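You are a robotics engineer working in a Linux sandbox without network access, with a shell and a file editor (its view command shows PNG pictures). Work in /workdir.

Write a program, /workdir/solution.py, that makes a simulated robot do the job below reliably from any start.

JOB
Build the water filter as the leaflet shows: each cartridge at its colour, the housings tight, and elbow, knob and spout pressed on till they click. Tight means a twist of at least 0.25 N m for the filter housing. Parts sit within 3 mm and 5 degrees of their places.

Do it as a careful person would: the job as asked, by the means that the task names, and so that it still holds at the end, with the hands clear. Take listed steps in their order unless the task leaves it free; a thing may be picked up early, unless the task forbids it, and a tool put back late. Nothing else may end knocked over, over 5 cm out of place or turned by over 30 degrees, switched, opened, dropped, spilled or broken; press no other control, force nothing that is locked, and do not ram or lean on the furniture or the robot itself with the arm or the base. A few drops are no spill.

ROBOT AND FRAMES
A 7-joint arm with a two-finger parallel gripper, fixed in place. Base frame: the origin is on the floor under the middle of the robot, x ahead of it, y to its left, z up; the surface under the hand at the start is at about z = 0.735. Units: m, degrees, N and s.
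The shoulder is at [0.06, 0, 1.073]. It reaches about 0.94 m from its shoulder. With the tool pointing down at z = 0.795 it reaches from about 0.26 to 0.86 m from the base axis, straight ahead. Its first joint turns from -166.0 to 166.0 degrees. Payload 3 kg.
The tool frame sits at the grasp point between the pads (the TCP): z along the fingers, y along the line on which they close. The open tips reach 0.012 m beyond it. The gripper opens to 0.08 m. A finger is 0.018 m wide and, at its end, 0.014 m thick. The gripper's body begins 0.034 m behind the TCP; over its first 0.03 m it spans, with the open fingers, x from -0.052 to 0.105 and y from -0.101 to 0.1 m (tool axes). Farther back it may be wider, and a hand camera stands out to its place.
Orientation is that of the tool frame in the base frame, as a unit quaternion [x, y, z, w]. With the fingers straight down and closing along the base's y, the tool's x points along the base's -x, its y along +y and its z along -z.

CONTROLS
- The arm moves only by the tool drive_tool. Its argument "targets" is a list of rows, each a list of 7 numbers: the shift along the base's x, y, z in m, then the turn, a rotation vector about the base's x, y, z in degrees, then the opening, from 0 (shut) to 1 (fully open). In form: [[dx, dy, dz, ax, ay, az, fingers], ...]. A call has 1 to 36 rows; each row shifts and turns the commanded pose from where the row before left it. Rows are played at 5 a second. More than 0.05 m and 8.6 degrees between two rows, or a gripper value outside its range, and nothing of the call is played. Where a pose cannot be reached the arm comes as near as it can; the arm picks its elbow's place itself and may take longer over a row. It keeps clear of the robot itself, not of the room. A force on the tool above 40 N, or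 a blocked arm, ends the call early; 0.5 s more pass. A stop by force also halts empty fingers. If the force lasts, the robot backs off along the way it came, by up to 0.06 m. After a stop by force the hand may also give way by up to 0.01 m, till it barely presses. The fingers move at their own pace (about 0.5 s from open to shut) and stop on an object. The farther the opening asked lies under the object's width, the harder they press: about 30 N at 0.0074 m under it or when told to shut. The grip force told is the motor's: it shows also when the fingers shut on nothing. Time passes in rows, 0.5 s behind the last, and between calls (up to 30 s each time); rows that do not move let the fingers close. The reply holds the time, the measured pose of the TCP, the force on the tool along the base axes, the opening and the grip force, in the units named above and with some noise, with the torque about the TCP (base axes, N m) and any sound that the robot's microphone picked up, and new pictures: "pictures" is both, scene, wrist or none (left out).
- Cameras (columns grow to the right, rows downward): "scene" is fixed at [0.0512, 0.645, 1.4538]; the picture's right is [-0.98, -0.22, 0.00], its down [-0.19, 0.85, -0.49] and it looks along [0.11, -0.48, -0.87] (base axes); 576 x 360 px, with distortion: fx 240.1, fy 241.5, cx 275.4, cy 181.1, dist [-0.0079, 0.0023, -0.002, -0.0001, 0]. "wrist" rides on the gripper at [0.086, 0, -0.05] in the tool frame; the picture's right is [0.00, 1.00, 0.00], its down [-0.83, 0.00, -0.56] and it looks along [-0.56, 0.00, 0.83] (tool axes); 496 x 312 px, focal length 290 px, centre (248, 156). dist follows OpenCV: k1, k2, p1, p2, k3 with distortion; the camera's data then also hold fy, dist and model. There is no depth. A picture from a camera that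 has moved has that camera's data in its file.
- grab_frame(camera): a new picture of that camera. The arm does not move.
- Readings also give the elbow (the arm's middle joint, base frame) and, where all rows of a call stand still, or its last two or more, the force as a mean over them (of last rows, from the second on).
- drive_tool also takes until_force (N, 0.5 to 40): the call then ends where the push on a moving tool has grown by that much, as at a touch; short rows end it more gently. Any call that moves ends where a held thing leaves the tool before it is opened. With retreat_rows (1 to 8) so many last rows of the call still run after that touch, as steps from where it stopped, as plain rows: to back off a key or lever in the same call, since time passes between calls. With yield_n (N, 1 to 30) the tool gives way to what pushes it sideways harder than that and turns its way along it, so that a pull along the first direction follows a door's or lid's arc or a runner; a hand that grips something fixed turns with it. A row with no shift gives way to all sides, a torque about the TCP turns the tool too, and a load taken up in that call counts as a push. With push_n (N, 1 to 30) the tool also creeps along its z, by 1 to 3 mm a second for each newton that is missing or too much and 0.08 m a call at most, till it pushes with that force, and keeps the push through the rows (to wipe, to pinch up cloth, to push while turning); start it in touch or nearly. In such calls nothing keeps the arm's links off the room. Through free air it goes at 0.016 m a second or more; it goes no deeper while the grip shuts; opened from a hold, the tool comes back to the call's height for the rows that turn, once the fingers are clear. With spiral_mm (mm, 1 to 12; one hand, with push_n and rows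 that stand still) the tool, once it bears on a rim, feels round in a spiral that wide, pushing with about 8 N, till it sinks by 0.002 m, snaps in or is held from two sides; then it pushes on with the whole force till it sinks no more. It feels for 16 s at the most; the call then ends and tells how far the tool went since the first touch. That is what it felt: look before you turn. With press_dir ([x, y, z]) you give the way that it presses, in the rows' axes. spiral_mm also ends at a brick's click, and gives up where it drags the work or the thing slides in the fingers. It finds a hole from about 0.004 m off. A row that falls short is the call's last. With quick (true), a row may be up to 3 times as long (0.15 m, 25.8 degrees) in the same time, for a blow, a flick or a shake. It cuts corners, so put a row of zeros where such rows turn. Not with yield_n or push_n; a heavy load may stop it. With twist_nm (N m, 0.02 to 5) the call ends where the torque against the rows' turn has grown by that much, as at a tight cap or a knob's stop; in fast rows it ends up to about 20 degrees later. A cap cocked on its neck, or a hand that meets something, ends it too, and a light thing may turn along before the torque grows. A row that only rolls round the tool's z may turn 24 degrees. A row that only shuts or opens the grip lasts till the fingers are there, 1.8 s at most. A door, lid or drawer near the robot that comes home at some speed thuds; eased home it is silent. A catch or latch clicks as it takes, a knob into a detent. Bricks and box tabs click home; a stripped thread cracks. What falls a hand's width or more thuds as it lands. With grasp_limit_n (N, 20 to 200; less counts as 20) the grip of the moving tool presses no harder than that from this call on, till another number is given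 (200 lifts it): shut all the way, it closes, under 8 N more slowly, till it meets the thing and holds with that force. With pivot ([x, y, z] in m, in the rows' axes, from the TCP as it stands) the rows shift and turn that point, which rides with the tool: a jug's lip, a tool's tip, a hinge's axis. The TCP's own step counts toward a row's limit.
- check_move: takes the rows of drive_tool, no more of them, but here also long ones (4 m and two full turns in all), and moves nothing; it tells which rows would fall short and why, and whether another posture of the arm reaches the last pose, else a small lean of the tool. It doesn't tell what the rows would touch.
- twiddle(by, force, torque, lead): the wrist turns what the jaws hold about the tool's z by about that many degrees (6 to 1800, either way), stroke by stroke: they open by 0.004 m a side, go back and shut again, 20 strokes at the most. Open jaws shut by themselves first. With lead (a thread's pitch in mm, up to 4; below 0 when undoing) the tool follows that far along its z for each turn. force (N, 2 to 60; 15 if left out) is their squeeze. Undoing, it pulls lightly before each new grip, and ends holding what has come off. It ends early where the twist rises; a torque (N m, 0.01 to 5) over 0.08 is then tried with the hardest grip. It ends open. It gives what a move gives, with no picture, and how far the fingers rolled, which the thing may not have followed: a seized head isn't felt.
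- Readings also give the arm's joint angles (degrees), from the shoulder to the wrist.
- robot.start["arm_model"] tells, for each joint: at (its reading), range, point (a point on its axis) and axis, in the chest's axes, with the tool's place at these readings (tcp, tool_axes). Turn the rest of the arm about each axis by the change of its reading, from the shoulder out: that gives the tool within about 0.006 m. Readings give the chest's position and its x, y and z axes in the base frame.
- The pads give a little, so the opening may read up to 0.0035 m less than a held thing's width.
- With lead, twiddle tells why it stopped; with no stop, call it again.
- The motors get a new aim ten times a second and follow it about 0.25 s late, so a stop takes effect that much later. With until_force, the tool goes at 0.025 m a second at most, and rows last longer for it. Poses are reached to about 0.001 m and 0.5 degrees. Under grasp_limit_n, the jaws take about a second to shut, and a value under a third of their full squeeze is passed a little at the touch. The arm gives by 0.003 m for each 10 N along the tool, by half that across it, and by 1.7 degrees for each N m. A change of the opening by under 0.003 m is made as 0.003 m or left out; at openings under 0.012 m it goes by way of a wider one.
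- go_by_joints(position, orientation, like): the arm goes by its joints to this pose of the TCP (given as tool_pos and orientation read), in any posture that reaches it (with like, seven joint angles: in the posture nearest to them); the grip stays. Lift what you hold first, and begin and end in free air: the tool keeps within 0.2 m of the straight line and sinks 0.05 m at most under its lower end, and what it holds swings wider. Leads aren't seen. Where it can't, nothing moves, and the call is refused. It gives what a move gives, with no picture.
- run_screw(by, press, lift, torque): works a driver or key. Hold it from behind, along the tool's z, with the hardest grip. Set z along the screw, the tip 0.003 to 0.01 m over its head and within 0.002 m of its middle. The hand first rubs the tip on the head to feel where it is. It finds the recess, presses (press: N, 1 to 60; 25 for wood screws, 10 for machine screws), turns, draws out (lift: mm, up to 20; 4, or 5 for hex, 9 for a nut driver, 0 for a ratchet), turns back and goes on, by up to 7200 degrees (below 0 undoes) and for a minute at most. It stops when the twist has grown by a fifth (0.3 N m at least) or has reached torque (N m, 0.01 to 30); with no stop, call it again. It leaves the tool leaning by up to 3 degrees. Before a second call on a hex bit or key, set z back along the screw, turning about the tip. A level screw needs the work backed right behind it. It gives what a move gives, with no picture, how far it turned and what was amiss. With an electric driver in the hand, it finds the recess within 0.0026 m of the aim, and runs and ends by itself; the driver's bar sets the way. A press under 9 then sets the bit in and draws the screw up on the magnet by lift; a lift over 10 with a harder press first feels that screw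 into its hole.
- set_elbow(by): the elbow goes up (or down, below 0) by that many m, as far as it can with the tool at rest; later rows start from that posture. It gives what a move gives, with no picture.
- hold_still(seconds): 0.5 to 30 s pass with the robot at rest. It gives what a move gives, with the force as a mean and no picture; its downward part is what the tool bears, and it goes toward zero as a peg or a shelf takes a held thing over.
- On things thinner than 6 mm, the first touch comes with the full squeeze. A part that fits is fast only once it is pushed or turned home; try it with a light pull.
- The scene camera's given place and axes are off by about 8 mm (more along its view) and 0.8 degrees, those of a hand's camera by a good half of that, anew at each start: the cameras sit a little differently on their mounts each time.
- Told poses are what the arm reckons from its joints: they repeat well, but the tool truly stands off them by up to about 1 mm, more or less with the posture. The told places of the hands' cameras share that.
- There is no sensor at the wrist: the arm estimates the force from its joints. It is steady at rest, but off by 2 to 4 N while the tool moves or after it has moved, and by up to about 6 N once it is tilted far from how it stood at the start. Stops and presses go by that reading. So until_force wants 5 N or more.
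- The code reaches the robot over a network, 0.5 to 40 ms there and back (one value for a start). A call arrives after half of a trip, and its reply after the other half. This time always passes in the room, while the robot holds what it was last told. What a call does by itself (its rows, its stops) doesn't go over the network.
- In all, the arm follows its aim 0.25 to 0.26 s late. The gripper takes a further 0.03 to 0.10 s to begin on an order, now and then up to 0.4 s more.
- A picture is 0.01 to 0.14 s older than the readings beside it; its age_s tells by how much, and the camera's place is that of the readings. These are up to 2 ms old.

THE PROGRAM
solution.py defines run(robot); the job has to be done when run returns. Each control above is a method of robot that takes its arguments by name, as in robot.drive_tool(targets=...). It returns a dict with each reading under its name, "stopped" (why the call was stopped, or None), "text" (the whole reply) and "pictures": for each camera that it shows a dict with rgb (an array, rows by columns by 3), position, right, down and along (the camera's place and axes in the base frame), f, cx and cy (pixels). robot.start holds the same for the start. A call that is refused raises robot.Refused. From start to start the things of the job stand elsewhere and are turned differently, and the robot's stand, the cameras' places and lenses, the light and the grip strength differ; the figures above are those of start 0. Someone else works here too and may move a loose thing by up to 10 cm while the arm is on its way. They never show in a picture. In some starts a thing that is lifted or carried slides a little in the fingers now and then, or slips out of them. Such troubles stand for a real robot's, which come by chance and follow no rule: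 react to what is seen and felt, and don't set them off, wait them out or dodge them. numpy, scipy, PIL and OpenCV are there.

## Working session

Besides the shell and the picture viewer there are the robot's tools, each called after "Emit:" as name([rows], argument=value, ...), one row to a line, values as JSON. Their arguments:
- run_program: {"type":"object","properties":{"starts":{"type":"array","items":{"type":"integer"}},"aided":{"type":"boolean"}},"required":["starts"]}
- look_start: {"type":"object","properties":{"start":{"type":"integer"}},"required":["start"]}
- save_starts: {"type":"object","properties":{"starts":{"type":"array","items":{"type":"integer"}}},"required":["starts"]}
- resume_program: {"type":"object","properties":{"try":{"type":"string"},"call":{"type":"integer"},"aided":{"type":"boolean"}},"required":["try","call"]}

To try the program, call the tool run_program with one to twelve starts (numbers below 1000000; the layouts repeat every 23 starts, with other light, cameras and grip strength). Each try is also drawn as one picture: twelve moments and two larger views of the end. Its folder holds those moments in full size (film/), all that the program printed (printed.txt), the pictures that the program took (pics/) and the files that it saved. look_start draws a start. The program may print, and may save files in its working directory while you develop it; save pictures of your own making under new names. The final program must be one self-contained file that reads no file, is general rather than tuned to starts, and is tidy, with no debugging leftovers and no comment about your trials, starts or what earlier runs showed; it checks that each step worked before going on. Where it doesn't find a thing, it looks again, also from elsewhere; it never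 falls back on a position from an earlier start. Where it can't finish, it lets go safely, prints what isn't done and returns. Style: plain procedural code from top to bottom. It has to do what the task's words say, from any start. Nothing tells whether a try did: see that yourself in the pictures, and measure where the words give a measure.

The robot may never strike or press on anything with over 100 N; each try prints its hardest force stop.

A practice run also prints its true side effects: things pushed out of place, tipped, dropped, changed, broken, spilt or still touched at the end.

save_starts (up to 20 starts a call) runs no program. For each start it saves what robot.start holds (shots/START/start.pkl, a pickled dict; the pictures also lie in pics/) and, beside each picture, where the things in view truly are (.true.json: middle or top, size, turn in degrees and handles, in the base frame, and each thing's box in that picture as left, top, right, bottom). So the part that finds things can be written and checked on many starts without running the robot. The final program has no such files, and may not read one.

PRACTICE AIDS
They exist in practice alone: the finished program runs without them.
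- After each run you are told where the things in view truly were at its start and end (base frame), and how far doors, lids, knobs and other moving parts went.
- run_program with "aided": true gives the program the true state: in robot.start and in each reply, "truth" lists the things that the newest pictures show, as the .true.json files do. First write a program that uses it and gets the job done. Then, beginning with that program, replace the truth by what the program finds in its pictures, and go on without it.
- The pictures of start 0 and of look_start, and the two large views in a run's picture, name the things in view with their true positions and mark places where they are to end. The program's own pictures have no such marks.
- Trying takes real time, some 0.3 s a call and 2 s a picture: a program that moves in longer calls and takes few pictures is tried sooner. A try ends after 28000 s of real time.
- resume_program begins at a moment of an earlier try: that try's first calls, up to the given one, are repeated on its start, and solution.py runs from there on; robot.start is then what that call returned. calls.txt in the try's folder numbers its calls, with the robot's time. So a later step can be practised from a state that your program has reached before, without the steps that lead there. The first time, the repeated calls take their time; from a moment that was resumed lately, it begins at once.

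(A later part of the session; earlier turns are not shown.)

```bash
cd /workdir && cat src/10_frames.py src/20_parts.py src/30_arm.py
```

```text
"""Builds the water filter: seals, cartridges, housings, elbow, knob and spout, in that order.

Lengths are in millimetres and angles in degrees. A pose is a 4 x 4 matrix in the robot's base
frame; a part's own frame sits in the middle of its foot, with z along its axis.
"""
from functools import partial

import cv2
import numpy as np
from scipy.ndimage import maximum_filter1d
from scipy.spatial.transform import Rotation

# ---------------------------------------------------------------------------- poses

UP = np.array([0.0, 0.0, 1.0])
DOWN = np.diag([-1.0, 1.0, -1.0, 1.0])


def unit(v):
    return v / (np.linalg.norm(v, axis=-1, keepdims=True) + 1e-12)


def wrap(angle):
    return (angle + 180) % 360 - 180


def shift(x=0.0, y=0.0, z=0.0):
    offset = np.stack(np.broadcast_arrays(x, y, z), -1)
    pose = np.tile(np.eye(4), offset.shape[:-1] + (1, 1))
    pose[..., :3, 3] = offset
    return pose


def turn(x=0.0, y=0.0, z=0.0):
    vector = np.stack(np.broadcast_arrays(x, y, z), -1).astype(float)
    pose = np.tile(np.eye(4), vector.shape[:-1] + (1, 1))
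    matrices = Rotation.from_rotvec(vector.reshape(-1, 3), degrees=True).as_matrix()
    pose[..., :3, :3] = matrices.reshape(vector.shape[:-1] + (3, 3))
    return pose


def inverse(pose):
    return np.linalg.inv(pose)


def carry(pose, points):
    """Points given in the frame of a pose (or of many poses), in the frame outside it."""
    points = np.asarray(points, float)
    if points.ndim == 1:
        return pose[..., :3, :3] @ points + pose[..., :3, 3]
    return points @ np.swapaxes(pose[..., :3, :3], -1, -2) + pose[..., None, :3, 3]


def heading(vector):
    return np.degrees(np.arctan2(vector[..., 1], vector[..., 0]))


def angle_between(a, b):
    return np.degrees(np.arccos(np.clip(np.sum(unit(a) * unit(b), -1), -1, 1)))


def step_between(a, b):
    """Shift and rotation vector, along the base's axes, that lead from one pose to another."""
    rotation = Rotation.from_matrix(b[:3, :3] @ a[:3, :3].T)
    return b[:3, 3] - a[:3, 3], rotation.as_rotvec(degrees=True)


def grid(*axes):
    return [values.ravel() for values in np.meshgrid(*axes, indexing='ij')]


SPINS = turn(z=np.arange(0, 360, 7.5))

# ---------------------------------------------------------------------------- the things

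TABLE = 735.0
BOARD = 747.0
SLAB = 34.0
BOSS_TOP = 52.0
BOSSES = (-90.0, 0.0, 90.0)


def tube(start, end, radius, colour, bore=0.0, edges='sides foot top'):
    """A cylinder; edges names those of its outlines that show well in a picture."""
    start, end = np.array(start, float), np.array(end, float)
    swing = unit(np.cross(UP, end - start)) * angle_between(UP, end - start)
    return {'pose': shift(*(start + end) / 2) @ turn(*swing), 'half': (radius, np.linalg.norm(end - start) / 2),
            'bore': bore, 'colour': colour, 'edges': edges}


def post(x, y, low, high, radius, colour, **details):
    return tube((x, y, low), (x, y, high), radius, colour, **details)


def block(middle, half, colour, rounding=0.0):
    return {'pose': shift(*middle), 'half': half, 'rounding': rounding, 'colour': colour, 'edges': 'outline'}


def spout_shape():
    arc = [(0, -35 + 35 * np.cos(a), 130 + 35 * np.sin(a)) for a in np.radians(np.arange(0, 180, 20))]
    line = [(0, 0, 38)] + arc + [(0, -70, 130), (0, -70, 111)]
    return [post(0, 0, 0, 30, 12.5, 'chrome', edges='sides foot')] + [
        tube(a, b, 5, 'chrome', edges='sides') for a, b in zip(line, line[1:])]


SHAPES = {
    'board': [block((0, 0, -6), (360, 165, 6), 'walnut')],
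    'leaflet': [dict(block((0, 0, 0), (225, 6, 156), 'print'), pose=shift(0, 255, 120) @ turn(x=-30))],
    'base': [block((0, 0, 17), (185, 50, 17), 'white', rounding=5),
             post(-157, 0, SLAB, 46.5, 6.1, 'blue'),
             post(157, -27, SLAB, 44, 3.7, 'brass'),
             post(157, 24, SLAB, 50, 5, 'chrome', edges=''),
             *[post(x, 0, SLAB, BOSS_TOP, 21, 'white', edges='') for x in BOSSES],
             *[post(x, 0, BOSS_TOP, 72, 5.7, 'white', edges='') for x in BOSSES]],
    'rest': [block((0, 0, 6), (125, 16, 6), 'white')],
    'stand': [block((0, 0, 6), (45, 45, 6), 'pine'), post(0, 0, 12, 31, 4, 'pine', edges='')],
    'seal': [post(0, 0, 0.3, 5.7, 28.3, 'black', bore=22.6, edges='foot top bore')],
    'sediment': [post(0, 0, 0, 97.5, 17.3, 'white', bore=7.5, edges='sides foot top bore')],
    'carbon': [post(0, 0, 0, 97.5, 17.3, 'black', bore=7.5)],
    'mineral': [post(0, 0, 0, 97.5, 17.3, 'orange', bore=7.5, edges='sides foot top bore')],
    'housing': [post(0, 0, 0, 19.3, 28.8, 'blue', bore=23),
                post(0, 0, 19.3, 112, 26.8, 'clear', edges='sides'),
                post(0, 0, 112, 121, 22, 'clear', edges='')],
    'elbow': [post(0, 0, 0.4, 31.2, 12.9, 'grey'),
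              tube((-20.2, 0, 23.6), (-12, 0, 23.6), 6.5, 'grey', edges='sides'),
              tube((-23.9, 0, 23.6), (-20.2, 0, 23.6), 7, 'blue')],
    'knob': [post(0, 0, 0.6, 16.1, 13.5, 'blue')],
    'spout': spout_shape(),
}
CHANNEL = [block((0, 0, 2), (125, 12, 2), 'white')] + [block((0, y, 6), (125, 3, 6), 'white') for y in (-15, 15)]
CARTRIDGES = ('sediment', 'carbon', 'mineral')
LENGTHS = {'seal': 6, 'housing': 121, 'elbow': 31, 'knob': 19, 'spout': 170, **dict.fromkeys(CARTRIDGES, 97.5)}
CORE_HEIGHTS = {'base': 30, 'rest': 6, 'stand': 10, 'housing': 28, 'knob': 10, 'elbow': 13, 'spout': 9, 'seal': 3}


def new_thing(kind, pose=np.eye(4)):
    return {'kind': kind, 'shape': SHAPES[kind], 'pose': pose, 'score': 0.0,
            'misses': [], 'doubts': [], 'failures': 0, 'fast': False}


def solids_of(things):
    return [dict(piece, pose=thing['pose'] @ piece['pose']) for thing in things for piece in thing['shape']]


def things_but(job, *left_out):
    return [thing for thing in job['things'] if all(thing is not other for other in left_out)]


def middle_of(thing):
    return carry(thing['pose'], UP * LENGTHS.get(thing['kind'], SLAB) / 2)


def heights_of(part):
    """Heights of the lowest and the highest point of a part."""
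    spans = [piece['pose'][2, 3] + np.array([-1, 1]) * np.dot(piece['half'], (np.hypot(*piece['pose'][2, :2]), abs(piece['pose'][2, 2])))
             for piece in solids_of([part])]
    return np.min(spans), np.max(spans)


def obstacles(job, *left_out):
    table = block((700, 0, TABLE - 100), (3000, 3000, 100), 'pine')
    things = things_but(job, job['held'], *left_out)
    return [table] + solids_of([dict(thing, shape=CHANNEL) if thing['kind'] == 'rest' else thing for thing in things])


# ---------------------------------------------------------------------------- the arm

SHOULDER = np.array([60.0, 0.0, 1073.0])
UPPER_ARM, FOREARM, WRIST_OFFSET, TOOL_LENGTH = 326.6, 392.8, 88.0, 207.0
CAMERA_PITCH = 55.75
CAMERA_MOUNT = shift(86, 0, -50) @ turn(y=CAMERA_PITCH - 90) @ turn(z=90)


def posture(tools):
    """Wrist, elbow, spare reach and the three wrist angles of the arm with its elbow up."""
    along = tools[..., :3, 2]
    flange = tools[..., :3, 3] - TOOL_LENGTH * along
    wrist = flange
    for _ in range(5):
        line = wrist - SHOULDER
        length = np.linalg.norm(line, axis=-1, keepdims=True)
        line = line / length
        above = unit(UP - line[..., 2:] * line)
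        dip = np.arccos(np.clip((length ** 2 + FOREARM ** 2 - UPPER_ARM ** 2) / (2 * length * FOREARM), -1, 1))
        elbow = wrist - FOREARM * (np.cos(dip) * line - np.sin(dip) * above)
        dip = np.maximum(dip, 0.1) + np.radians(12.1)
        forward = np.cos(dip) * line - np.sin(dip) * above
        side = unit(forward - np.sum(forward * along, -1, keepdims=True) * along)
        wrist = flange - WRIST_OFFSET * side
    under = -np.sin(dip) * line - np.cos(dip) * above
    roll = np.degrees(np.arctan2(np.sum(tools[..., :3, 1] * side, -1), -np.sum(tools[..., :3, 0] * side, -1)))
    return {'wrist': wrist, 'elbow': elbow,
            'spare': UPPER_ARM + FOREARM - np.linalg.norm(wrist - SHOULDER, axis=-1),
            'swing': angle_between(along - np.sum(along * forward, -1, keepdims=True) * forward, under),
            'bend': angle_between(forward, along),
            'roll': wrap(roll + 45) - 45}


def strain(tools):
    """Zero for an easy posture, rising to one at the limits of the arm and above one beyond them."""
    arm = posture(tools)
    straight = np.maximum(20 - arm['bend'], 0)
    limits = [(45 - arm['spare']) / 43, (arm['spare'] - 370) / 60, (arm['swing'] - 60 + 4 * straight) / 45,
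              (45 - arm['bend'] - 0.8 * straight) / 29, (arm['bend'] - 125) / 25, (np.abs(arm['roll'] + 45) - 100) / 57]
    return np.maximum(np.max(limits, 0), 0)


def polar(tool):
    """A tool pose as bearing, radius, height, yaw and the two parts of its tilt."""
    offset = tool[:3, 3] - SHOULDER
    bearing = heading(offset)
    local = turn(z=-bearing) @ tool @ DOWN
    tilt = unit(np.cross(UP, local[:3, 2])) * angle_between(UP, local[:3, 2])
    yaw = heading((turn(*-tilt) @ local)[:3, 0])
    roll = posture(tool)['roll']
    return np.array([bearing, np.hypot(*offset[:2]), tool[2, 3], wrap(yaw + roll) - roll, tilt[0], tilt[1]])


def from_polar(values):
    bearing, radius, height, yaw, tilt_x, tilt_y = np.asarray(values).T
    return shift(SHOULDER[0]) @ turn(z=bearing) @ shift(radius, 0, height) @ turn(tilt_x, tilt_y) @ turn(z=yaw) @ DOWN


def drawn_in(values):
    """Tool poses for rows of polar values, drawn towards the robot where the arm is too short."""
    values = np.array(values)
    for _ in range(4):
        values[:, 1] -= np.maximum(4 - posture(from_polar(values))['spare'], 0)
    return from_polar(values)


def box_points(xs, ys, zs):
    """Points on the faces of a box, given the values to sample along each axis."""
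    points = np.stack(grid(xs, ys, zs), 1)
    return points[((points == points.min(0)) | (points == points.max(0))).any(1)]


def finger_points(opening):
    outline = [(0, 12), (7, 12), (14, 12), (0, 3), (15, 3), (0, -8), (17, -8), (21, -20), (27, -33)]
    return np.array([(x, side * (opening / 2 + y), z) for x in (-9, -3, 3, 9) for side in (-1, 1) for y, z in outline])


def body_points():
    across = np.linspace(-102, 102, 17)
    palm = [(x, y, z) for x, z in ((0, -34), (11, -34), (-11, -34), (21, -35), (-21, -35)) for y in across]
    shell = box_points((-1, 0, 1), across[::2], (-50, -68, -86, -105))
    shell[:, 0] *= 23 + 9 * (1 - np.abs(shell[:, 1]) / 102)
    plug = box_points((-52, -38), (-19, -6, 6, 19), (-45, -62, -80, -100))
    camera = [(x, y, z) for x, z in ((45, -56), (58, -60), (72, -62), (86, -57), (99, -50), (104, -58), (110, -66),
                                     (100, -80), (88, -95)) for y in (-16, -5, 5, 16)]
    angle, depth = grid(np.radians(np.arange(0, 360, 30)), (-125, -150, -180, -215, -250))
    flange = np.stack([58 * np.cos(angle), 58 * np.sin(angle), depth], 1)
    return np.vstack([palm, shell, plug, camera, flange])


BODY_POINTS = body_points()


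def gaps(points, solids):
    """Distance from each point to the nearest solid, negative inside one."""
    flat = points.reshape(-1, 3).astype(np.float32)
    nearest = np.full(len(flat), 1000.0, np.float32)
    for solid in solids:
        pose, half = solid['pose'], solid['half']
        local = np.abs((flat - pose[:3, 3].astype(np.float32)) @ pose[:3, :3].astype(np.float32))
        if len(half) == 2:
            out = [np.hypot(local[:, 0], local[:, 1]) - half[0], local[:, 2] - half[1]]
        else:
            out = [local[:, k] - half[k] for k in range(3)]
        distance = np.sqrt(sum(np.maximum(v, 0) ** 2 for v in out)) + np.minimum(np.maximum.reduce(out), 0)
        np.minimum(nearest, distance, out=nearest, casting='unsafe')
    return nearest.reshape(points.shape[:-1])


def clearance(tools, solids, points):
    """For each tool pose, the least gap that the given points of the hand and the arm leave to the solids."""
    arm = posture(tools)
    links = arm['wrist'][:, None] + np.linspace(0, 1, 6)[:, None] * (arm['elbow'] - arm['wrist'])[:, None]
    middle = tools[:, :3, 3].mean(0)
    spread = np.linalg.norm(tools[:, :3, 3] - middle, axis=1).max() + 320
    near = [solid for solid in solids if gaps(middle, [solid]) < spread]
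    return np.minimum(gaps(carry(tools, points), near).min(1), gaps(links, solids).min(1) - 75)
```

```bash
cd /workdir && cat src/40_motion.py src/50_pictures.py
```

```text
# ---------------------------------------------------------------------------- moving


def tool_pose(job):
    pose = shift(*(1000 * np.array(job['reply']['tool_pos'])))
    pose[:3, :3] = Rotation.from_quat(job['reply']['orientation']).as_matrix()
    return pose


def separation(poses, pose):
    """How far poses lie from another, with a degree counting as two millimetres."""
    turns = Rotation.from_matrix(poses[..., :3, :3] @ pose[:3, :3].T).magnitude()
    return np.hypot(np.linalg.norm(poses[..., :3, 3] - pose[:3, 3], axis=-1), 2 * np.degrees(turns))


def follow_aim(job, steps):
    """Keeps count of the commanded pose, from which the next rows will start."""
    aims, stopped, tool = job['aim'][None], job['reply']['stopped'], tool_pose(job)
    for move, rotation in steps:
        shares = np.linspace(0.05, 1, 20)[:, None]
        row = turn(*(shares * rotation).T) @ aims[-1]
        row[:, :3, 3] = aims[-1, :3, 3] + shares * move
        aims = np.vstack([aims, row])
    job['aim'] = aims[np.argmin(separation(aims, tool)) if stopped else -1]
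    if separation(job['aim'], tool) > 5 or 'measured' in (stopped or ''):
        job['aim'] = tool


def drive(job, steps, **options):
    """Plays steps of (shift, turn) with the present opening; tells why the arm stopped early, if it did."""
    for batch in [steps[first:first + 36] for first in range(0, len(steps), 36)]:
        rows = [[*map(float, move / 1000), *map(float, rotation), job['opening'] / 80] for move, rotation in batch]
        job['reply'] = job['robot'].drive_tool(targets=rows, **options)
        job['sounds'] += str(job['reply'].get('heard') or '')
        follow_aim(job, batch)
        if job['held']:
            job['held']['pose'] = tool_pose(job) @ job['grip']
        if job['reply']['stopped']:
            break
    return job['reply']['stopped']


def pause(job, rows=1, **options):
    return drive(job, [(np.zeros(3), np.zeros(3))] * rows, **options)


def set_opening(job, opening):
    """Moves the fingers and tells how far apart they have come to rest."""
    job['opening'] = float(np.clip(opening, 0, 80))
    pause(job)
    return 1000 * job['reply']['gripper_width']


def shut(job):
    """Shuts the fingers, once more if a jolt halts them, and tells how far apart they have come to rest."""
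    for _ in range(3):
        width = set_opening(job, 0)
        if not job['reply']['stopped']:
            break
    return width


def trust_readings(job, share):
    """In free air, draws the count of the commanded pose a share of the way to the measured one."""
    move, rotation = step_between(job['aim'], tool_pose(job))
    place = job['aim'][:3, 3] + share * move
    job['aim'] = turn(*share * rotation) @ job['aim']
    job['aim'][:3, 3] = place


def move_straight(job, goal, pace=30.0, **options):
    move, rotation = step_between(job['aim'], goal)
    count = int(max(np.ceil(np.linalg.norm(move) / pace), np.ceil(np.linalg.norm(rotation) / 7), 1))
    stopped = drive(job, [(move / count, rotation / count)] * count, **options)
    trust_readings(job, 0 if stopped else 0.4)
    return stopped


def rise(job, height, **options):
    return move_straight(job, shift(z=height) @ job['aim'], 12, **options)


def polar_lengths(corners):
    """Lengths of the legs between rows of polar values, with turns counted as lengths too."""
    return np.abs(np.diff(corners, axis=0) / [np.degrees(1 / corners[:, 1].max()), 1, 1, 0.3, 0.25, 0.25]).max(1)


def route(job, goal):
    """Tool poses that lead to a goal over everything in between, with a held part kept low; None if there is no room."""
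    solids, points = obstacles(job), hand_points(job)
    ends = np.array([polar(job['aim']), polar(goal)])
    line = np.linspace(*ends, int(polar_lengths(ends * [1, 1, 0, 1, 1, 1])[0] / 12) + 2)
    line[1:-1, 2] = ends[:, 2].min() if job['held'] else ends[:, 2].max()
    plan, spare = carry(from_polar(line), points[::7])[..., :2], clearance(from_polar(ends), solids, points) - 2
    wanted = np.minimum(*[spare[end] + 0.3 * np.linalg.norm(plan - plan[end], axis=2).max(1) for end in (0, -1)])
    for _ in range(24):
        tight = clearance(drawn_in(line), solids, points) < np.minimum(wanted, 22)
        if not tight[1:-1].any():
            break
        line[1:-1, 2] += 15 * tight[1:-1] * (line[1:-1, 2] < 1180)
        line[:, 2] = np.minimum(np.maximum.accumulate(line[:, 2]), np.maximum.accumulate(line[::-1, 2])[::-1])
    line[:, 2] = maximum_filter1d(line[:, 2], 3)
    corners = np.vstack([ends[0], line, ends[1]])
    marks = np.r_[0, np.cumsum(polar_lengths(corners) + 1e-6)]
    samples = np.linspace(0, marks[-1], int(marks[-1] / 5) + 2)
    path = drawn_in(np.stack([np.interp(samples, marks, column) for column in corners.T], 1))
    path[[0, -1]] = job['aim'], goal
    return path if clearance(path, solids, points).min() >= min(*spare, 3) else None


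def steps_along(path, pace):
    """Cuts a path into rows that start and end gently."""
    moves = np.linalg.norm(np.diff(path[:, :3, 3], axis=0), axis=1)
    turns = Rotation.from_matrix(path[1:, :3, :3] @ path[:-1, :3, :3].transpose(0, 2, 1)).magnitude()
    marks = np.r_[0, np.cumsum(np.maximum(moves / pace, np.degrees(turns) / 6) + 1e-9)]
    sizes = np.r_[0.5, np.ones(int(marks[-1])), 0.5]
    picks = np.searchsorted(marks, np.cumsum(sizes)[:-1] / sizes.sum() * marks[-1])
    poses = path[np.r_[0, picks, len(path) - 1]]
    return [step_between(a, b) for a, b in zip(poses, poses[1:])]


def hand_points(job):
    """Points, in the tool's frame, on the hand and on what it holds."""
    points = [BODY_POINTS, finger_points(1000 * job['reply']['gripper_width'])]
    if job['held']:
        points += [carry(job['grip'], skin(piece, 0)) for piece in job['held']['shape']]
    return np.vstack(points)


def lost_hold(job):
    """Whether the part that was held has left the fingers."""
    return bool(job['held']) and 1000 * job['reply']['gripper_width'] < 0.35 * job['width']


def travel(job, goal):
    """Takes the tool and what it holds to a pose in free air; tells whether it got there."""
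    for _ in range(3):
        path = route(job, goal)
        if path is None:
            print('!! travel: no route', SPY.n)  # DEBUG
            return False
        stopped = drive(job, steps_along(path, 24 if job['held'] else 38))
        if lost_hold(job):
            return False
        if 'force' in (stopped or ''):
            print('!! travel: bumped', SPY.n, stopped[:70])  # DEBUG
            rise(job, 25, until_force=15)
            return False
        arrived = separation(tool_pose(job), goal) < 3
        trust_readings(job, 0.75 if arrived else 1)
        if arrived and not stopped:
            return True
    return separation(tool_pose(job), goal) < 5

# ---------------------------------------------------------------------------- pictures


FINGER_EDGES = np.array([[(9, side * 49.1, z), (0, 0, 1)] for side in (-1, 1) for z in range(-4, 8)] +
                        [[(9, side * y, 9), (0, 1, 0)] for side in (-1, 1) for y in np.arange(41, 47, 0.5)],
                        float).transpose(1, 0, 2)


def read_picture(reply):
    """The wrist picture of a reply, the tool's pose, and a mask of the pixels that the fingers leave free."""
    picture = reply['pictures']['wrist']
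    axes = np.eye(4)
    axes[:3, :3] = Rotation.from_matrix(np.array([picture[axis] for axis in ('right', 'down', 'along')]).T).as_matrix()
    tool = axes @ inverse(CAMERA_MOUNT)
    tool[:3, 3] = 1000 * np.array(reply['tool_pos'])
    rgb = np.asarray(picture['rgb'], np.float32) / 255
    view = {'rgb': rgb, 'tool': tool, 'focal': picture['f'], 'centre': np.array([picture['cx'], picture['cy']]) - 0.5,
            'free': np.ones(rgb.shape[:2], np.float32)}
    for side in (-1, 1):
        corners = box_points((-12, 12), side * (500 * reply['gripper_width'] + np.array([-5, 24])), (-20, 14))
        paint(view['free'], project(view, CAMERA_MOUNT, corners), 0)
    return view


def paint(image, pixels, value):
    cv2.fillConvexPoly(image, cv2.convexHull(np.round(np.clip(pixels, -2e4, 2e4)).astype(np.int32)), value)


def camera_of(job, view):
    return view['tool'] @ job['mount']


def project(view, camera, points):
    local = (points - camera[:3, 3]) @ camera[:3, :3]
    return local[..., :2] / np.maximum(local[..., 2:], 1.0) * view['focal'] + view['centre']


def sample(image, pixels):
    """Values of an image between its pixels; zero outside it."""
    flat = pixels.reshape(-1, 2)
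    rows = np.resize(flat, (len(flat) // 1000 + 1, 1000, 2)).astype(np.float32)
    values = cv2.remap(image, rows, None, cv2.INTER_LINEAR).reshape((-1,) + image.shape[2:])
    return values[:len(flat)].reshape(pixels.shape[:-1] + image.shape[2:])


def slab_span(origin, directions, half):
    directions = np.where(np.abs(directions) < 1e-9, 1e-9, directions)
    a, b = (-half - origin) / directions, (half - origin) / directions
    return np.minimum(a, b), np.maximum(a, b)


def round_span(origin, directions, radius):
    a, b = np.sum(directions ** 2, 1) + 1e-12, directions @ origin
    square = b * b - a * (origin @ origin - radius ** 2)
    root = np.sqrt(np.maximum(square, 0))
    return np.where(square > 0, (-b - root) / a, np.inf), np.where(square > 0, (-b + root) / a, -np.inf)


def hidden(eye, points, solids, swell):
    """Which points lie behind one of the solids, each taken larger by swell."""
    behind = np.zeros(len(points), bool)
    for solid in solids:
        origin = (eye - solid['pose'][:3, 3]) @ solid['pose'][:3, :3]
        directions = (points - eye) @ solid['pose'][:3, :3]
        half = np.array(solid['half']) + swell - solid.get('rounding', 0) / 3
        if len(half) == 3:
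            enter, leave = slab_span(origin, directions, half)
            enter, leave = enter.max(1), leave.min(1)
        else:
            enter, leave = slab_span(origin[2], directions[:, 2], half[1])
            first, last = round_span(origin[:2], directions[:, :2], half[0])
            enter, leave = np.maximum(enter, first), np.minimum(leave, last)
            if solid['bore']:
                first, last = round_span(origin[:2], directions[:, :2], solid['bore'] - swell)
                enter = np.where((first <= enter) & (last > enter), last, enter)
        behind |= (enter < leave) & (enter < 1) & (leave > 0)
    return behind


def outline(solid, eye):
    """Points on the edges that a solid shows to an eye, and the way in which each edge runs."""
    eye = carry(inverse(solid['pose']), eye)
    points, runs = [np.zeros((0, 3))], [np.zeros((0, 3))]
    if len(solid['half']) == 3:
        rounding, axes = solid['rounding'], np.eye(3)
        half = np.array(solid['half']) - rounding
        for k, a, b in zip(*grid(range(3), (-1, 1), (-1, 1))):
            faces = np.array([a * axes[k - 1], b * axes[k - 2]])
            corner = faces.sum(0) * half
            if half[k] > 8 and np.prod(faces @ (eye - corner) - rounding) < 0:
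                out = unit(np.cross(axes[k], eye - corner))
                along = np.linspace(-0.92, 0.92, int(half[k] / 5) + 2)[:, None] * half[k] * axes[k]
                points.append(corner + rounding * out * np.sign(out @ faces.sum(0)) + along)
                runs.append(np.tile(axes[k], (len(along), 1)))
    else:
        radius, half = solid['half']
        if 'sides' in solid['edges'] and np.hypot(*eye[:2]) > 1.5 * radius:
            heights = np.linspace(-0.8, 0.8, int(half / 2) + 2) * half
            for sign in (-1, 1):
                angle = np.arctan2(eye[1], eye[0]) + sign * np.arccos(radius / np.hypot(*eye[:2]))
                points.append([radius * np.cos(angle), radius * np.sin(angle), 0] + heights[:, None] * UP)
                runs.append(np.tile(UP, (len(heights), 1)))
        for name, height in (('foot', -half), ('top', half)):
            for rim in (radius, solid['bore'])[:1 + ('bore' in solid['edges'])] * (name in solid['edges']):
                angle = np.linspace(0, 2 * np.pi, int(rim) + 14, endpoint=False)
                points.append(np.c_[rim * np.cos(angle), rim * np.sin(angle), np.full(len(angle), height)])
                runs.append(np.c_[-np.sin(angle), np.cos(angle), 0 * angle])
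    return carry(solid['pose'], np.vstack(points)), np.vstack(runs) @ solid['pose'][:3, :3].T


def visible_outline(thing, others, view, camera):
    own = solids_of([thing])
    points, runs = map(np.vstack, zip(*[outline(solid, camera[:3, 3]) for solid in own]))
    pixels = project(view, camera, points)
    inside = (np.abs(pixels - view['centre']) < view['centre'] - 4).all(1) & (sample(view['free'], pixels) > 0.99)
    points, runs = points[inside], runs[inside]
    if len(points):
        covers = [solid for solid in others if gaps(points[0] + np.linspace(0, 1, 8)[:, None] * (camera[:3, 3] - points[0]),
                                                    [solid]).min() < np.ptp(points, axis=0).sum() + 40]
        clear = ~hidden(camera[:3, 3], points, own, -0.3) & ~hidden(camera[:3, 3], points, covers, 1.0)
        points, runs = points[clear], runs[clear]
    return points, runs


def find_edges(view, camera, points, runs, window):
    """Offset in pixels from each model edge to the picture's edge near it, its weight, and its gradient in space."""
    pixels = project(view, camera, points)
    normals = unit(project(view, camera, points + 0.1 * runs) - pixels)[:, ::-1] * [1, -1]
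    offsets = np.arange(-window - 1, window + 1.01, 0.25)
    profile = sample(view['rgb'], pixels[:, None] + offsets[:, None] * normals[:, None])
    slope = np.linalg.norm(profile[:, 6:] - profile[:, :-6], axis=2)
    offsets = offsets[3:-3]
    peaks = (slope[:, 1:-1] >= slope[:, :-2]) & (slope[:, 1:-1] >= slope[:, 2:])
    best = np.argmax(peaks * slope[:, 1:-1] * np.exp(-0.5 * (offsets[1:-1] / window) ** 2), 1) + 1
    rows = np.arange(len(points))
    strength = slope[rows, best] * peaks[rows, best - 1]
    crest = np.maximum(slope - 0.7 * slope[rows, best, None], 0) * (np.abs(offsets - offsets[best, None]) < 1.1) + 1e-9
    local = (points - camera[:3, 3]) @ camera[:3, :3]
    gradient = np.c_[normals, -np.sum(normals * local[:, :2], 1) / local[:, 2]] * view['focal'] / local[:, 2:]
    return crest @ offsets / crest.sum(1), np.clip((strength - 0.025) / 0.08, 0, 1), gradient @ camera[:3, :3].T


def leverage(frame, points, gradient):
    """How far edges move in the picture for a shift along, and a turn about, each axis of a frame."""
    turning = np.radians(np.cross(points - frame[:3, 3], gradient))
    return np.c_[gradient @ frame[:3, :3], turning @ frame[:3, :3]]


def nudge(values):
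    return shift(*values[:3]) @ turn(*values[3:])


def fit(job, views, things, leeway, windows=(5, 3, 2, 1.5, 1.5), frames=None, fingers=None):
    """Moves things till their outlines lie on the pictures' edges.

    leeway tells how far each is expected to shift along and turn about the axes of its frame.
    Given a picture of the open fingers, it also moves the camera on its mount.
    Returns for each thing the share of its visible outline that has found an edge.
    """
    frames = frames or [shift(*solids_of([thing])[0]['pose'][:3, 3]) for thing in things]
    starts, mount = [thing['pose'] for thing in things], job['mount']
    mount_leeway = [1e-4] * 6 if fingers is None else [5, 5, 5, 0.6, 0.6, 0.6]
    stiffness = 1 / np.r_[np.tile(leeway, len(things)), mount_leeway] ** 2
    values = np.zeros(len(stiffness))
    for window in windows:
        blocks, owners = [], []
        for index, thing in enumerate(things):
            others = solids_of([other for other in things_but(job, thing, job['held']) if other['kind'] != 'board'])
            for view in views:
                camera = camera_of(job, view)
                points, runs = visible_outline(thing, others, view, camera)
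                if len(points) > 5:
                    offset, weight, gradient = find_edges(view, camera, points, runs, window)
                    rows = np.zeros((len(points), len(values)))
                    rows[:, 6 * index:6 * index + 6] = leverage(frames[index] @ shift(*values[6 * index:][:3]), points, gradient)
                    rows[:, -6:] = -leverage(camera, points, gradient)
                    blocks.append(np.c_[rows, offset, weight])
                    owners += [index] * len(points)
        if not blocks:
            return [0.0] * len(things)
        if fingers is not None and window <= 5:
            offset, weight, gradient = find_edges(fingers, job['mount'], *FINGER_EDGES, window)
            blocks.append(np.c_[np.zeros((len(offset), len(values) - 6)), -leverage(job['mount'], FINGER_EDGES[0], gradient),
                                offset, 4 * weight])
            owners += [-1] * len(offset)
        table = np.vstack(blocks)
        rows, offset, weight = table[:, :-2], table[:, -2], table[:, -1]
        step = np.zeros(len(values))
        for _ in range(8):
            trust = weight / (1 + ((offset - rows @ step) / (window / 3)) ** 2)
            step = np.linalg.solve(rows.T * trust @ rows + np.diag(stiffness), rows.T @ (trust * offset) - stiffness * values)
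        values += step
        job['mount'] = mount @ nudge(values[-6:])
        for index, thing in enumerate(things):
            thing['pose'] = frames[index] @ nudge(values[6 * index:][:6]) @ inverse(frames[index]) @ starts[index]
    found = (np.abs(offset - rows @ step) < 0.9) & (weight > 0.2)
    return [found[np.array(owners) == index].sum() / max(owners.count(index), 20) for index in range(len(things))]
```

```bash
cd /workdir && cat src/60_finding.py src/65_looking.py
```

```text
# ---------------------------------------------------------------------------- finding things


def ramp(values, zero, one):
    return np.clip((values - zero) / (one - zero), 0, 1).astype(np.float32)


def measure_light(job, views):
    """Takes the colour of white and the warmth of the wood from the pictures."""
    pixels = np.vstack([view['rgb'][::3, ::3][view['free'][::3, ::3] > 0] for view in views])
    darkest = pixels.min(1)
    white = np.median(pixels[darkest >= np.percentile(darkest, 95)], 0)
    job['balance'] = (white.mean() / white).astype(np.float32)
    pixels = pixels * job['balance'] + 0.03
    warmth = np.log(pixels[:, 0] / pixels[:, 2])
    job['warmth'] = np.median(warmth[warmth > 0.3])


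def colour_maps(job, view):
    """For each colour, how well each pixel of a picture matches it."""
    if 'colours' not in view:
        red, green, blue = cv2.split(cv2.GaussianBlur(view['rgb'], (0, 0), 0.7) * job['balance'] + np.float32(0.03))
        warmth, light = np.log(red / blue) / job['warmth'], (red + green + blue) / 3
        yellow = (green - blue) / np.maximum(red - blue, 0.02)
        neutral = ramp(warmth, 0.5, 0.25) * ramp(warmth, -0.9, -0.55)
        wood = ramp(warmth, 0.15, 0.35)
        busy = np.hypot(*[cv2.Sobel(np.log(light), cv2.CV_32F, k, 1 - k) / 8 for k in (0, 1)])
        view['colours'] = {
            'white': neutral * ramp(light, 0.35, 0.55), 'grey': neutral * ramp(light, 0.18, 0.3),
            'black': ramp(warmth, 0.7, 0.4) * ramp(warmth, -1.2, -0.8) * ramp(light, 0.38, 0.26),
            'clear': ramp(warmth, 0.5, 0.25), 'blue': ramp(warmth, -0.45, -0.9),
            'orange': ramp(warmth, 1.3, 1.6) * ramp(red - blue, 0.2, 0.35),
            'pine': wood * ramp(yellow, 0.45, 0.53), 'walnut': wood * ramp(yellow, 0.53, 0.45),
            'chrome': ramp(cv2.GaussianBlur(busy, (0, 0), 1.2), 0.025, 0.09)}
    return view['colours']


def silhouette(job, view, solid, swell):
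    """Mask of the pixels that a solid, taken larger by swell, covers in a picture."""
    camera, mask = camera_of(job, view), np.zeros_like(view['free'])
    half = np.array(solid['half']) + swell
    if len(half) == 3:
        corners = box_points(*[np.linspace(-h, h, 5) for h in half])
    else:
        angle, height = grid(np.radians(np.arange(0, 360, 30)), (-half[1], half[1]))
        corners = np.c_[half[0] * np.cos(angle), half[0] * np.sin(angle), height]
    corners = carry(solid['pose'], corners)
    ahead = (corners - camera[:3, 3]) @ camera[:3, 2] > 5
    if ahead.any():
        paint(mask, project(view, camera, corners[ahead]), 1)
    return mask


def unexplained(job, view, known):
    """Mask of the pixels that neither the fingers nor the known things account for."""
    mask = view['free'].copy()
    for solid in solids_of([thing for thing in known if thing['kind'] != 'board']):
        plain = solid['colour'] in ('white', 'black', 'blue', 'orange', 'pine')
        mask *= 1 - silhouette(job, view, solid, 3) * (colour_maps(job, view)[solid['colour']] if plain else 1)
    return mask


def belief(job, views, masks, colour, points):
    """How far the pictures agree that there is this colour at the points."""
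    total, seen = 0.1, 0.5
    for view, mask in zip(views, masks):
        pair = sample(cv2.merge([colour_maps(job, view)[colour] * mask, mask]), project(view, camera_of(job, view), points))
        total, seen = total + pair[..., 0], seen + pair[..., 1]
    return total / seen


def skin(piece, swell):
    """Points on the walls of a piece that is taken larger or smaller by swell."""
    if len(piece['half']) == 3:
        x, y, z = piece['half']
        points = box_points(np.linspace(-1, 1, 9) * (x + swell), np.linspace(-1, 1, 7) * (y + swell), (-1, 0, 1))
        return carry(piece['pose'], points[points[:, 2] == 0] + UP * z / 2)
    radius, half = piece['half']
    if piece['bore'] > 0.7 * radius and half < 5:
        rings = [(radius + swell, 0), (piece['bore'] - swell, 0)] if swell > 0 else [((radius + piece['bore']) / 2, 0)]
    else:
        ends = max(half + min(swell, 0), 0)
        rings = [(max(radius + swell, 0), z) for z in np.linspace(-ends, ends, int(half / 12) + 2)]
        rings += [(radius / 2, side * (half + swell)) for side in (-1, 1) if swell > 0]
    angle = np.linspace(0, 2 * np.pi, 4 + 2 * int(radius / 6), endpoint=False)
    return carry(piece['pose'], np.vstack([np.c_[r * np.cos(angle), r * np.sin(angle), z + 0 * angle] for r, z in rings]))


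def probes(thing, margin):
    """For each telling colour of a thing: points that should show it, and points around it that should not."""
    shape, found = thing['shape'], []
    for colour in ('white', 'blue') if thing['kind'] == 'base' else dict.fromkeys(piece['colour'] for piece in shape):
        pieces = [piece for piece in shape if piece['colour'] == colour]
        inner = np.vstack([skin(piece, -0.7 * margin) for piece in pieces])
        outer = np.vstack([skin(piece, margin) for piece in pieces])
        outer = outer[gaps(outer, shape if colour == 'clear' else pieces) > 0.8 * margin]
        found.append((colour, inner, outer, 1.0 if len(inner) > 25 or len(shape) == 1 else 0.4))
    return found


def likeness(job, views, masks, thing, poses, margin, quick=False):
    """How much the pictures look as if a thing had each of the poses, from zero to one."""
    scores, weights = [], []
    for colour, inner, outer, weight in probes(thing, margin):
        if quick:
            inner, outer = inner[::len(inner) // 5 + 1], outer[::len(outer) // 5 + 1]
        scores.append(belief(job, views, masks, colour, carry(poses, inner)).mean(1) -
                      0.7 * belief(job, views, masks, colour, carry(poses, outer)).mean(1))
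        weights.append(weight)
    return np.average(scores, 0, weights)


def ground_height(job, places):
    """Height of what a thing at each of the places would rest on."""
    height = np.full(len(places), TABLE)
    for thing in job['things']:
        if thing['kind'] in ('board', 'rest', 'base', 'stand'):
            slab = solids_of([thing])[0]
            local = (places[:, :2] - slab['pose'][:2, 3]) @ slab['pose'][:2, :2]
            over = (np.abs(local) < slab['half'][:2]).all(1)
            height[over] = np.maximum(height[over], slab['pose'][2, 3] + slab['half'][2])
    return height


def resting_ways(kind):
    """The ways in which a thing can rest, likeliest first, each as poses on level ground around the origin."""
    yaws = turn(z=np.arange(0, 360, 10))
    if kind not in LENGTHS:
        return [turn(z=np.arange(0, 360, 4))]
    if kind == 'seal':
        leaning = yaws[::2, None] @ turn(y=[-12, -21, -35, -50, -65, -80]) @ shift(SHAPES[kind][0]['half'][0])
        return [shift(z=[0]), shift(z=[BOSS_TOP - SLAB]), leaning.reshape(-1, 4, 4)]
    if kind == 'spout':
        return [yaws @ shift(z=9) @ turn(y=90) @ turn(z=spin) @ shift(0, 0, -85) for spin in (0, 180)]
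    radius, length = SHAPES[kind][0]['half'][0], LENGTHS[kind]
    lying = yaws @ shift(z=radius) @ turn(y=90) @ shift(z=-length / 2)
    if kind == 'elbow':
        return [yaws, *[lying @ turn(z=spin) for spin in (-100, 100, 0)], yaws @ shift(z=length) @ turn(x=180)]
    return [yaws[:1], lying[:18] if kind in CARTRIDGES else lying]


def upright(thing):
    return abs(thing['pose'][2, 2]) > np.cos(np.radians(2))


def refit(job, views, thing, windows=(4, 3, 2, 1.5)):
    """Fits a thing's pose to the pictures and tells how well its outline matches."""
    level = upright(thing) and thing['kind'] != 'spout'
    height = 0.3 if thing['kind'] in LENGTHS else 0.01
    edges = fit(job, views, [thing], [4, 4, height, 0.01, 0.01, 5] if level else [4, 4, 4, 4, 4, 6], windows)[0]
    if not level:
        ground = ground_height(job, carry(thing['pose'], skin(thing['shape'][0], 0))).min()
        thing['pose'] = shift(z=np.clip(ground - heights_of(thing)[0], 0, 1.5)) @ thing['pose']
    return edges


def polish(thing, merit, spread, frame, count=150):
    """Tries ever smaller changes of a thing's pose, along the axes of a frame, and keeps those of most merit."""
    random = np.random.default_rng(0)
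    for scale in (1, 0.7, 0.5, 0.3, 0.15):
        changes = np.vstack([np.zeros(6), scale * random.normal(size=(count, 6)) * spread])
        poses = frame @ shift(*changes[:, :3].T) @ turn(*changes[:, 3:].T) @ inverse(frame) @ thing['pose']
        thing['pose'] = poses[np.argmax(merit(poses))]


def edge_merit(job, views, thing):
    """A measure, for poses near a held thing's own, of how much of its outline lies on edges in all the pictures."""
    view, camera = views[-1], camera_of(job, views[-1])
    points, runs = visible_outline(thing, [], view, camera)
    normals = unit(project(view, camera, points + 0.1 * runs) - project(view, camera, points))[:, ::-1] * [1, -1]
    points = carry(inverse(thing['pose']), points)
    smooth = [cv2.GaussianBlur(other['rgb'], (0, 0), 1.5) for other in views]
    slopes = [[cv2.Sobel(rgb, cv2.CV_32F, 1 - k, k) / 8 * view['free'][..., None] for k in (0, 1)] for rgb in smooth]

    def merit(poses):
        pixels = project(view, camera, carry(poses, points))
        across = [sum(sample(slope[k], pixels) * normals[:, k, None] for k in (0, 1)) for slope in slopes]
        return np.tanh(np.linalg.norm(across, axis=-1).min(0) / 0.05).sum(1) / max(len(points), 20)
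    return merit


def promising(job, views, masks, kind, ways, places):
    """Those of the places at which the pictures show a thing's colour."""
    if kind == 'board':
        return places
    flat_ring = kind == 'seal' and len(ways) == 1
    core = carry(ways[0], skin(SHAPES[kind][0], -5)) if flat_ring else [(0, 0, CORE_HEIGHTS.get(kind, 16))]
    hint = belief(job, views, masks, SHAPES[kind][kind == 'housing']['colour'], places[:, None] + core).mean(1)
    return places[np.argsort(-hint)[:np.clip(np.sum(hint > 0.5), 1000 if kind == 'base' else 50, 1500)]]


def search(job, views, model, centre, radius):
    """The likeliest thing like a model within a radius that isn't known yet, with a score up to one."""
    kind, masks = model['kind'], [unexplained(job, view, things_but(job, job['held'])) for view in views]
    margin = {'board': 14, 'base': 10}.get(kind, 5)
    merit = partial(likeness, job, views, masks, model, margin=margin)
    span = np.arange(-radius, radius, 0.8 * margin)
    places = np.stack(grid(centre[0] + span, centre[1] + span, [0]), 1)
    places = places[(np.hypot(*(places - centre)[:, :2].T) < radius) & (np.hypot(*(places - SHOULDER)[:, :2].T) < 1100)]
    places[:, 2] = BOARD if kind in ('board', 'base') else ground_height(job, places)
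    if kind == 'stand' and (places[:, 2] > TABLE).any():
        places = places[places[:, 2] > TABLE]
    found = []
    for ways in resting_ways(kind):
        poses = (shift(*promising(job, views, masks, kind, ways, places).T)[:, None] @ ways).reshape(-1, 4, 4)
        poses = poses[np.argsort(-merit(poses, quick=True))[:800]]
        thing = dict(model, pose=poses[np.argmax(merit(poses))])
        spread = [margin / 2, margin / 2, 0, 0, 0, 3] if upright(thing) else [2, 2, 2, 3, 3, 4]
        polish(thing, merit, spread, shift(*solids_of([thing])[0]['pose'][:3, 3]))
        edges = refit(job, views, thing, (margin, 0.7 * margin, 3, 2, 1.5))
        found.append(dict(thing, score=edges * merit(thing['pose'][None])[0]))
    return max(found, key=lambda thing: thing['score'] + 0.03 * (thing is found[0]))


def search_spout(job, views, stand):
    """The spout as it sits on its stand."""
    thing, masks = new_thing('spout'), [unexplained(job, view, things_but(job, stand)) for view in views]
    merit = partial(likeness, job, views, masks, thing, margin=6)
    yaw, lean = grid(np.arange(0, 360, 4), (0, 3, 6))
    poses = stand['pose'] @ shift(z=13.5) @ turn(z=yaw) @ turn(x=lean)
    thing['pose'] = poses[np.argmax(merit(poses))]
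    polish(thing, merit, [0.3, 0.3, 0, 1.2, 1.2, 3], stand['pose'] @ shift(z=22))
    edges = fit(job, views, [thing], [0.5, 0.5, 0.8, 2, 2, 3], (4, 3, 2, 1.5))[0]
    return dict(thing, score=edges * merit(thing['pose'][None])[0])


# ---------------------------------------------------------------------------- looking

GOOD_SCORE = 0.27
SURVEY_VIEWS = ((-330, -60, -45, 60, 400), (-330, -60, 45, 60, 400), (-100, -80, 90, 70, 380), (-60, -60, 0, 80, 350),
                (0, -40, -60, 55, 330), (100, -80, -75, 70, 380), (340, -80, -45, 60, 400), (340, -80, 45, 60, 400),
                (100, -60, 30, 45, 380))


def take_picture(job):
    pause(job, pictures='wrist')
    return read_picture(job['reply'])


def past_held(job, view):
    """A picture with the held part blanked out."""
    masks = [1 - silhouette(job, view, solid, 4) for solid in solids_of([job['held']] if job['held'] else [])]
    return dict(view, free=np.prod([view['free']] + masks, 0))


def viewpoints(target, distance):
    """Tool poses within easy reach that aim the camera at a target, with the yaw, pitch and distance of each."""
    yaw, pitch, scale = grid(np.arange(-90, 181, 15), np.arange(35, 91, 5), (0.85, 1, 1.15, 1.3))
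    tools = turn(z=heading(target - SHOULDER) + yaw) @ turn(y=pitch - CAMERA_PITCH) @ DOWN
    cameras = tools @ CAMERA_MOUNT
    tools[:, :3, 3] = target - distance * scale[:, None] * cameras[:, :3, 2] - cameras[:, :3, 3]
    easy = strain(tools) < 0.8
    return tools[easy], yaw[easy], pitch[easy], scale[easy]


def look_from_above(job, target, yaw, pitch, distance):
    """A list with one picture of a place, taken from well above everything; empty if the arm can't get there."""
    tools, yaws, pitches, scales = viewpoints(target, distance)
    costs = np.abs(yaws - yaw) / 30 + np.abs(pitches - pitch) / 15 + 3 * np.abs(scales - 1)
    for tool in [tools[k] for k in np.argsort(costs) if tools[k, 2, 3] > 970][:2]:
        if travel(job, tool):
            return [past_held(job, take_picture(job))]
    return []


def observe(job, thing, distance, count, target=None):
    """Pictures of a thing, or of one place on it, from several sides on which nothing hides it."""
    target = middle_of(thing) if target is None else target
    tools, _, pitches, scales = viewpoints(target, distance)
    if len(tools):
        free = clearance(tools, obstacles(job), hand_points(job)) > 30
        tools, pitches, scales = tools[free], pitches[free], scales[free]
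    eyes = (tools @ CAMERA_MOUNT)[:, :3, 3]
    marks = target + np.array([(0, 0, 0), (12, 0, 5), (-12, 0, 5), (0, 12, 5), (0, -12, 5)])
    rays = marks[:, None] + np.linspace(0.06, 0.8, 16)[:, None] * (eyes[:, None] - marks)[:, :, None]
    costs = 5 * (gaps(rays, obstacles(job, thing)).min(2) < 2).mean(1) + np.abs(pitches - 50) / 40 + 2 * scales + strain(tools)
    views = []
    for _ in range(count + 2):
        if len(views) < count and len(tools):
            here = tool_pose(job)
            best = np.argmin(costs + np.abs(posture(tools)['roll'] - posture(here)['roll']) / 200)
            costs += 3 * ramp(angle_between(eyes - target, eyes[best] - target), 60, 0)
            if travel(job, tools[best]):
                views.append(past_held(job, take_picture(job)))
    return views


def first_of(job, kind):
    return next(thing for thing in job['things'] if thing['kind'] == kind)


def facing_away(pose):
    """A pose, turned round if need be so that its y leads away from the robot."""
    return pose @ turn(z=180) if carry(inverse(pose), SHOULDER)[1] > 0 else pose


def survey(job):
    """Finds the base, sets the camera's place on the hand right by it, and then finds everything else."""
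    for bearings in ((-40, 10, 60), (35, -15, -65)):
        targets = [carry(shift(SHOULDER[0]) @ turn(z=bearing), (680, 0, TABLE)) for bearing in bearings]
        views = [view for target in targets for view in look_from_above(job, target, 0, 60, 580)]
        if not views:
            continue
        measure_light(job, views)
        base = search(job, views, new_thing('base'), np.array([500, 100, 0]), 700)
        for x, y, *view in SURVEY_VIEWS:
            views += look_from_above(job, carry(facing_away(base['pose']), (x, y, 0)), *view)
        measure_light(job, views)
        base = search(job, views, base, base['pose'][:3, 3], 130)
        fingers = dict(views[0], rgb=np.median([view['rgb'] for view in views], 0).astype(np.float32))
        if fit(job, views, [base], [10, 10, 5, 0.02, 0.02, 3], (12, 9, 7, 5, 3, 2, 1.5), fingers=fingers)[0] > 0.5:
            break
        job['mount'] = CAMERA_MOUNT
    else:
        return False
    job.update(base=base, things=[base], survey=views)
    board = search(job, views, new_thing('board'), base['pose'][:3, 3], 130)
    board['pose'] = facing_away(board['pose'])
    job['things'] += [board, new_thing('leaflet', board['pose'])]
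    for kind in ('stand', 'rest', *['seal'] * 3, *['housing'] * 3, 'carbon', 'mineral', 'sediment', 'knob', 'elbow'):
        job['things'].append(search(job, views, new_thing(kind), base['pose'][:3, 3], 620))
    job['things'].append(search_spout(job, views, first_of(job, 'stand')))
    sharp = [thing for thing in job['things'] if thing['kind'] in ('seal', 'knob', *CARTRIDGES)
             and upright(thing) and thing['score'] > GOOD_SCORE]
    fit(job, views, [base] + sharp, [4, 4, 0.3, 0.01, 0.01, 3], (3, 2, 1.5), fingers=fingers)
    for thing in job['things']:
        if thing['kind'] in LENGTHS and thing['score'] < 0.2:
            locate(job, thing)
    return True


def rate(job, views, thing):
    """How well a thing, where it is thought to be, matches the pictures."""
    masks = [unexplained(job, view, things_but(job, thing, job['held'])) for view in views]
    edges = fit(job, views, [thing], [0.01] * 6, (1.5,))[0]
    return edges * likeness(job, views, masks, thing, thing['pose'][None], 5)[0]


def try_pose(job, views, thing, pose, windows=(6, 4, 3, 2, 1.5)):
    """A copy of a thing, fitted to the pictures from a pose on, with its score."""
    trial = dict(thing, pose=pose)
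    edges = refit(job, views, trial, windows)
    return dict(trial, score=rate(job, views, trial) + 0.15 * ramp(edges, 0.65, 0.8))


def find_again(job, views, thing, radius):
    """Updates a thing's pose and score from new pictures, if they show it within a radius of its last place."""
    others = dict(job, things=things_but(job, thing))
    found = search(others, views, thing, middle_of(thing), radius)
    options = [found, try_pose(others, views, thing, thing['pose'])]
    if thing['kind'] == 'spout':
        options.append(search_spout(others, views, first_of(job, 'stand')))
    if thing['kind'] == 'base':
        reverse = angle_between(found['pose'][:3, 0], thing['pose'][:3, 0]) > 90
        options[0] = try_pose(others, views, thing, found['pose'] @ turn(z=180 * reverse), (12, 9, 6, 4, 3, 2, 1.5))
    best = max(options, key=lambda option: option['score'])
    print('   find_again', thing['kind'], radius, [round(float(o['score']), 2) for o in options], 'moved', middle_of(best) - middle_of(thing))  # DEBUG
    if best['score'] < GOOD_SCORE * (0.6 if thing['kind'] == 'spout' else 1):
        return False
    thing.update(pose=best['pose'], score=best['score'])
    return True


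def locate(job, thing):
    """Looks closely at a thing; where it isn't found, looks around it and then over the whole table."""
    distance = {'housing': 270, 'spout': 300, 'base': 380, **dict.fromkeys(CARTRIDGES, 250)}.get(thing['kind'], 200)
    support = {'seal': 'rest', 'spout': 'stand'}.get(thing['kind'])
    for wide in (0, 1, 2, None):
        before, views = middle_of(thing), observe(job, thing, distance, 3)
        if find_again(job, views, thing, 60):
            if support:
                refit(job, views, first_of(job, support))
            if np.linalg.norm(middle_of(thing) - before) < 45:
                return True
        elif wide is not None:
            around = np.r_[before[:2], BOARD]
            if wide == 0:
                places = [(around, yaw, 65, 430) for yaw in (-60, 0, 60)]
            else:
                places = [(carry(facing_away(job['base']['pose']), (x, y - 70 * wide + 70, 0)), yaw * (3 - 2 * wide), pitch, far + 60)
                          for x, y, yaw, pitch, far in SURVEY_VIEWS]
            views = [view for place in places for view in look_from_above(job, *place)]
            if support:
                find_again(job, views, first_of(job, support), 130)
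            find_again(job, views, thing, (220, 700, 900)[wide])
    return False
```

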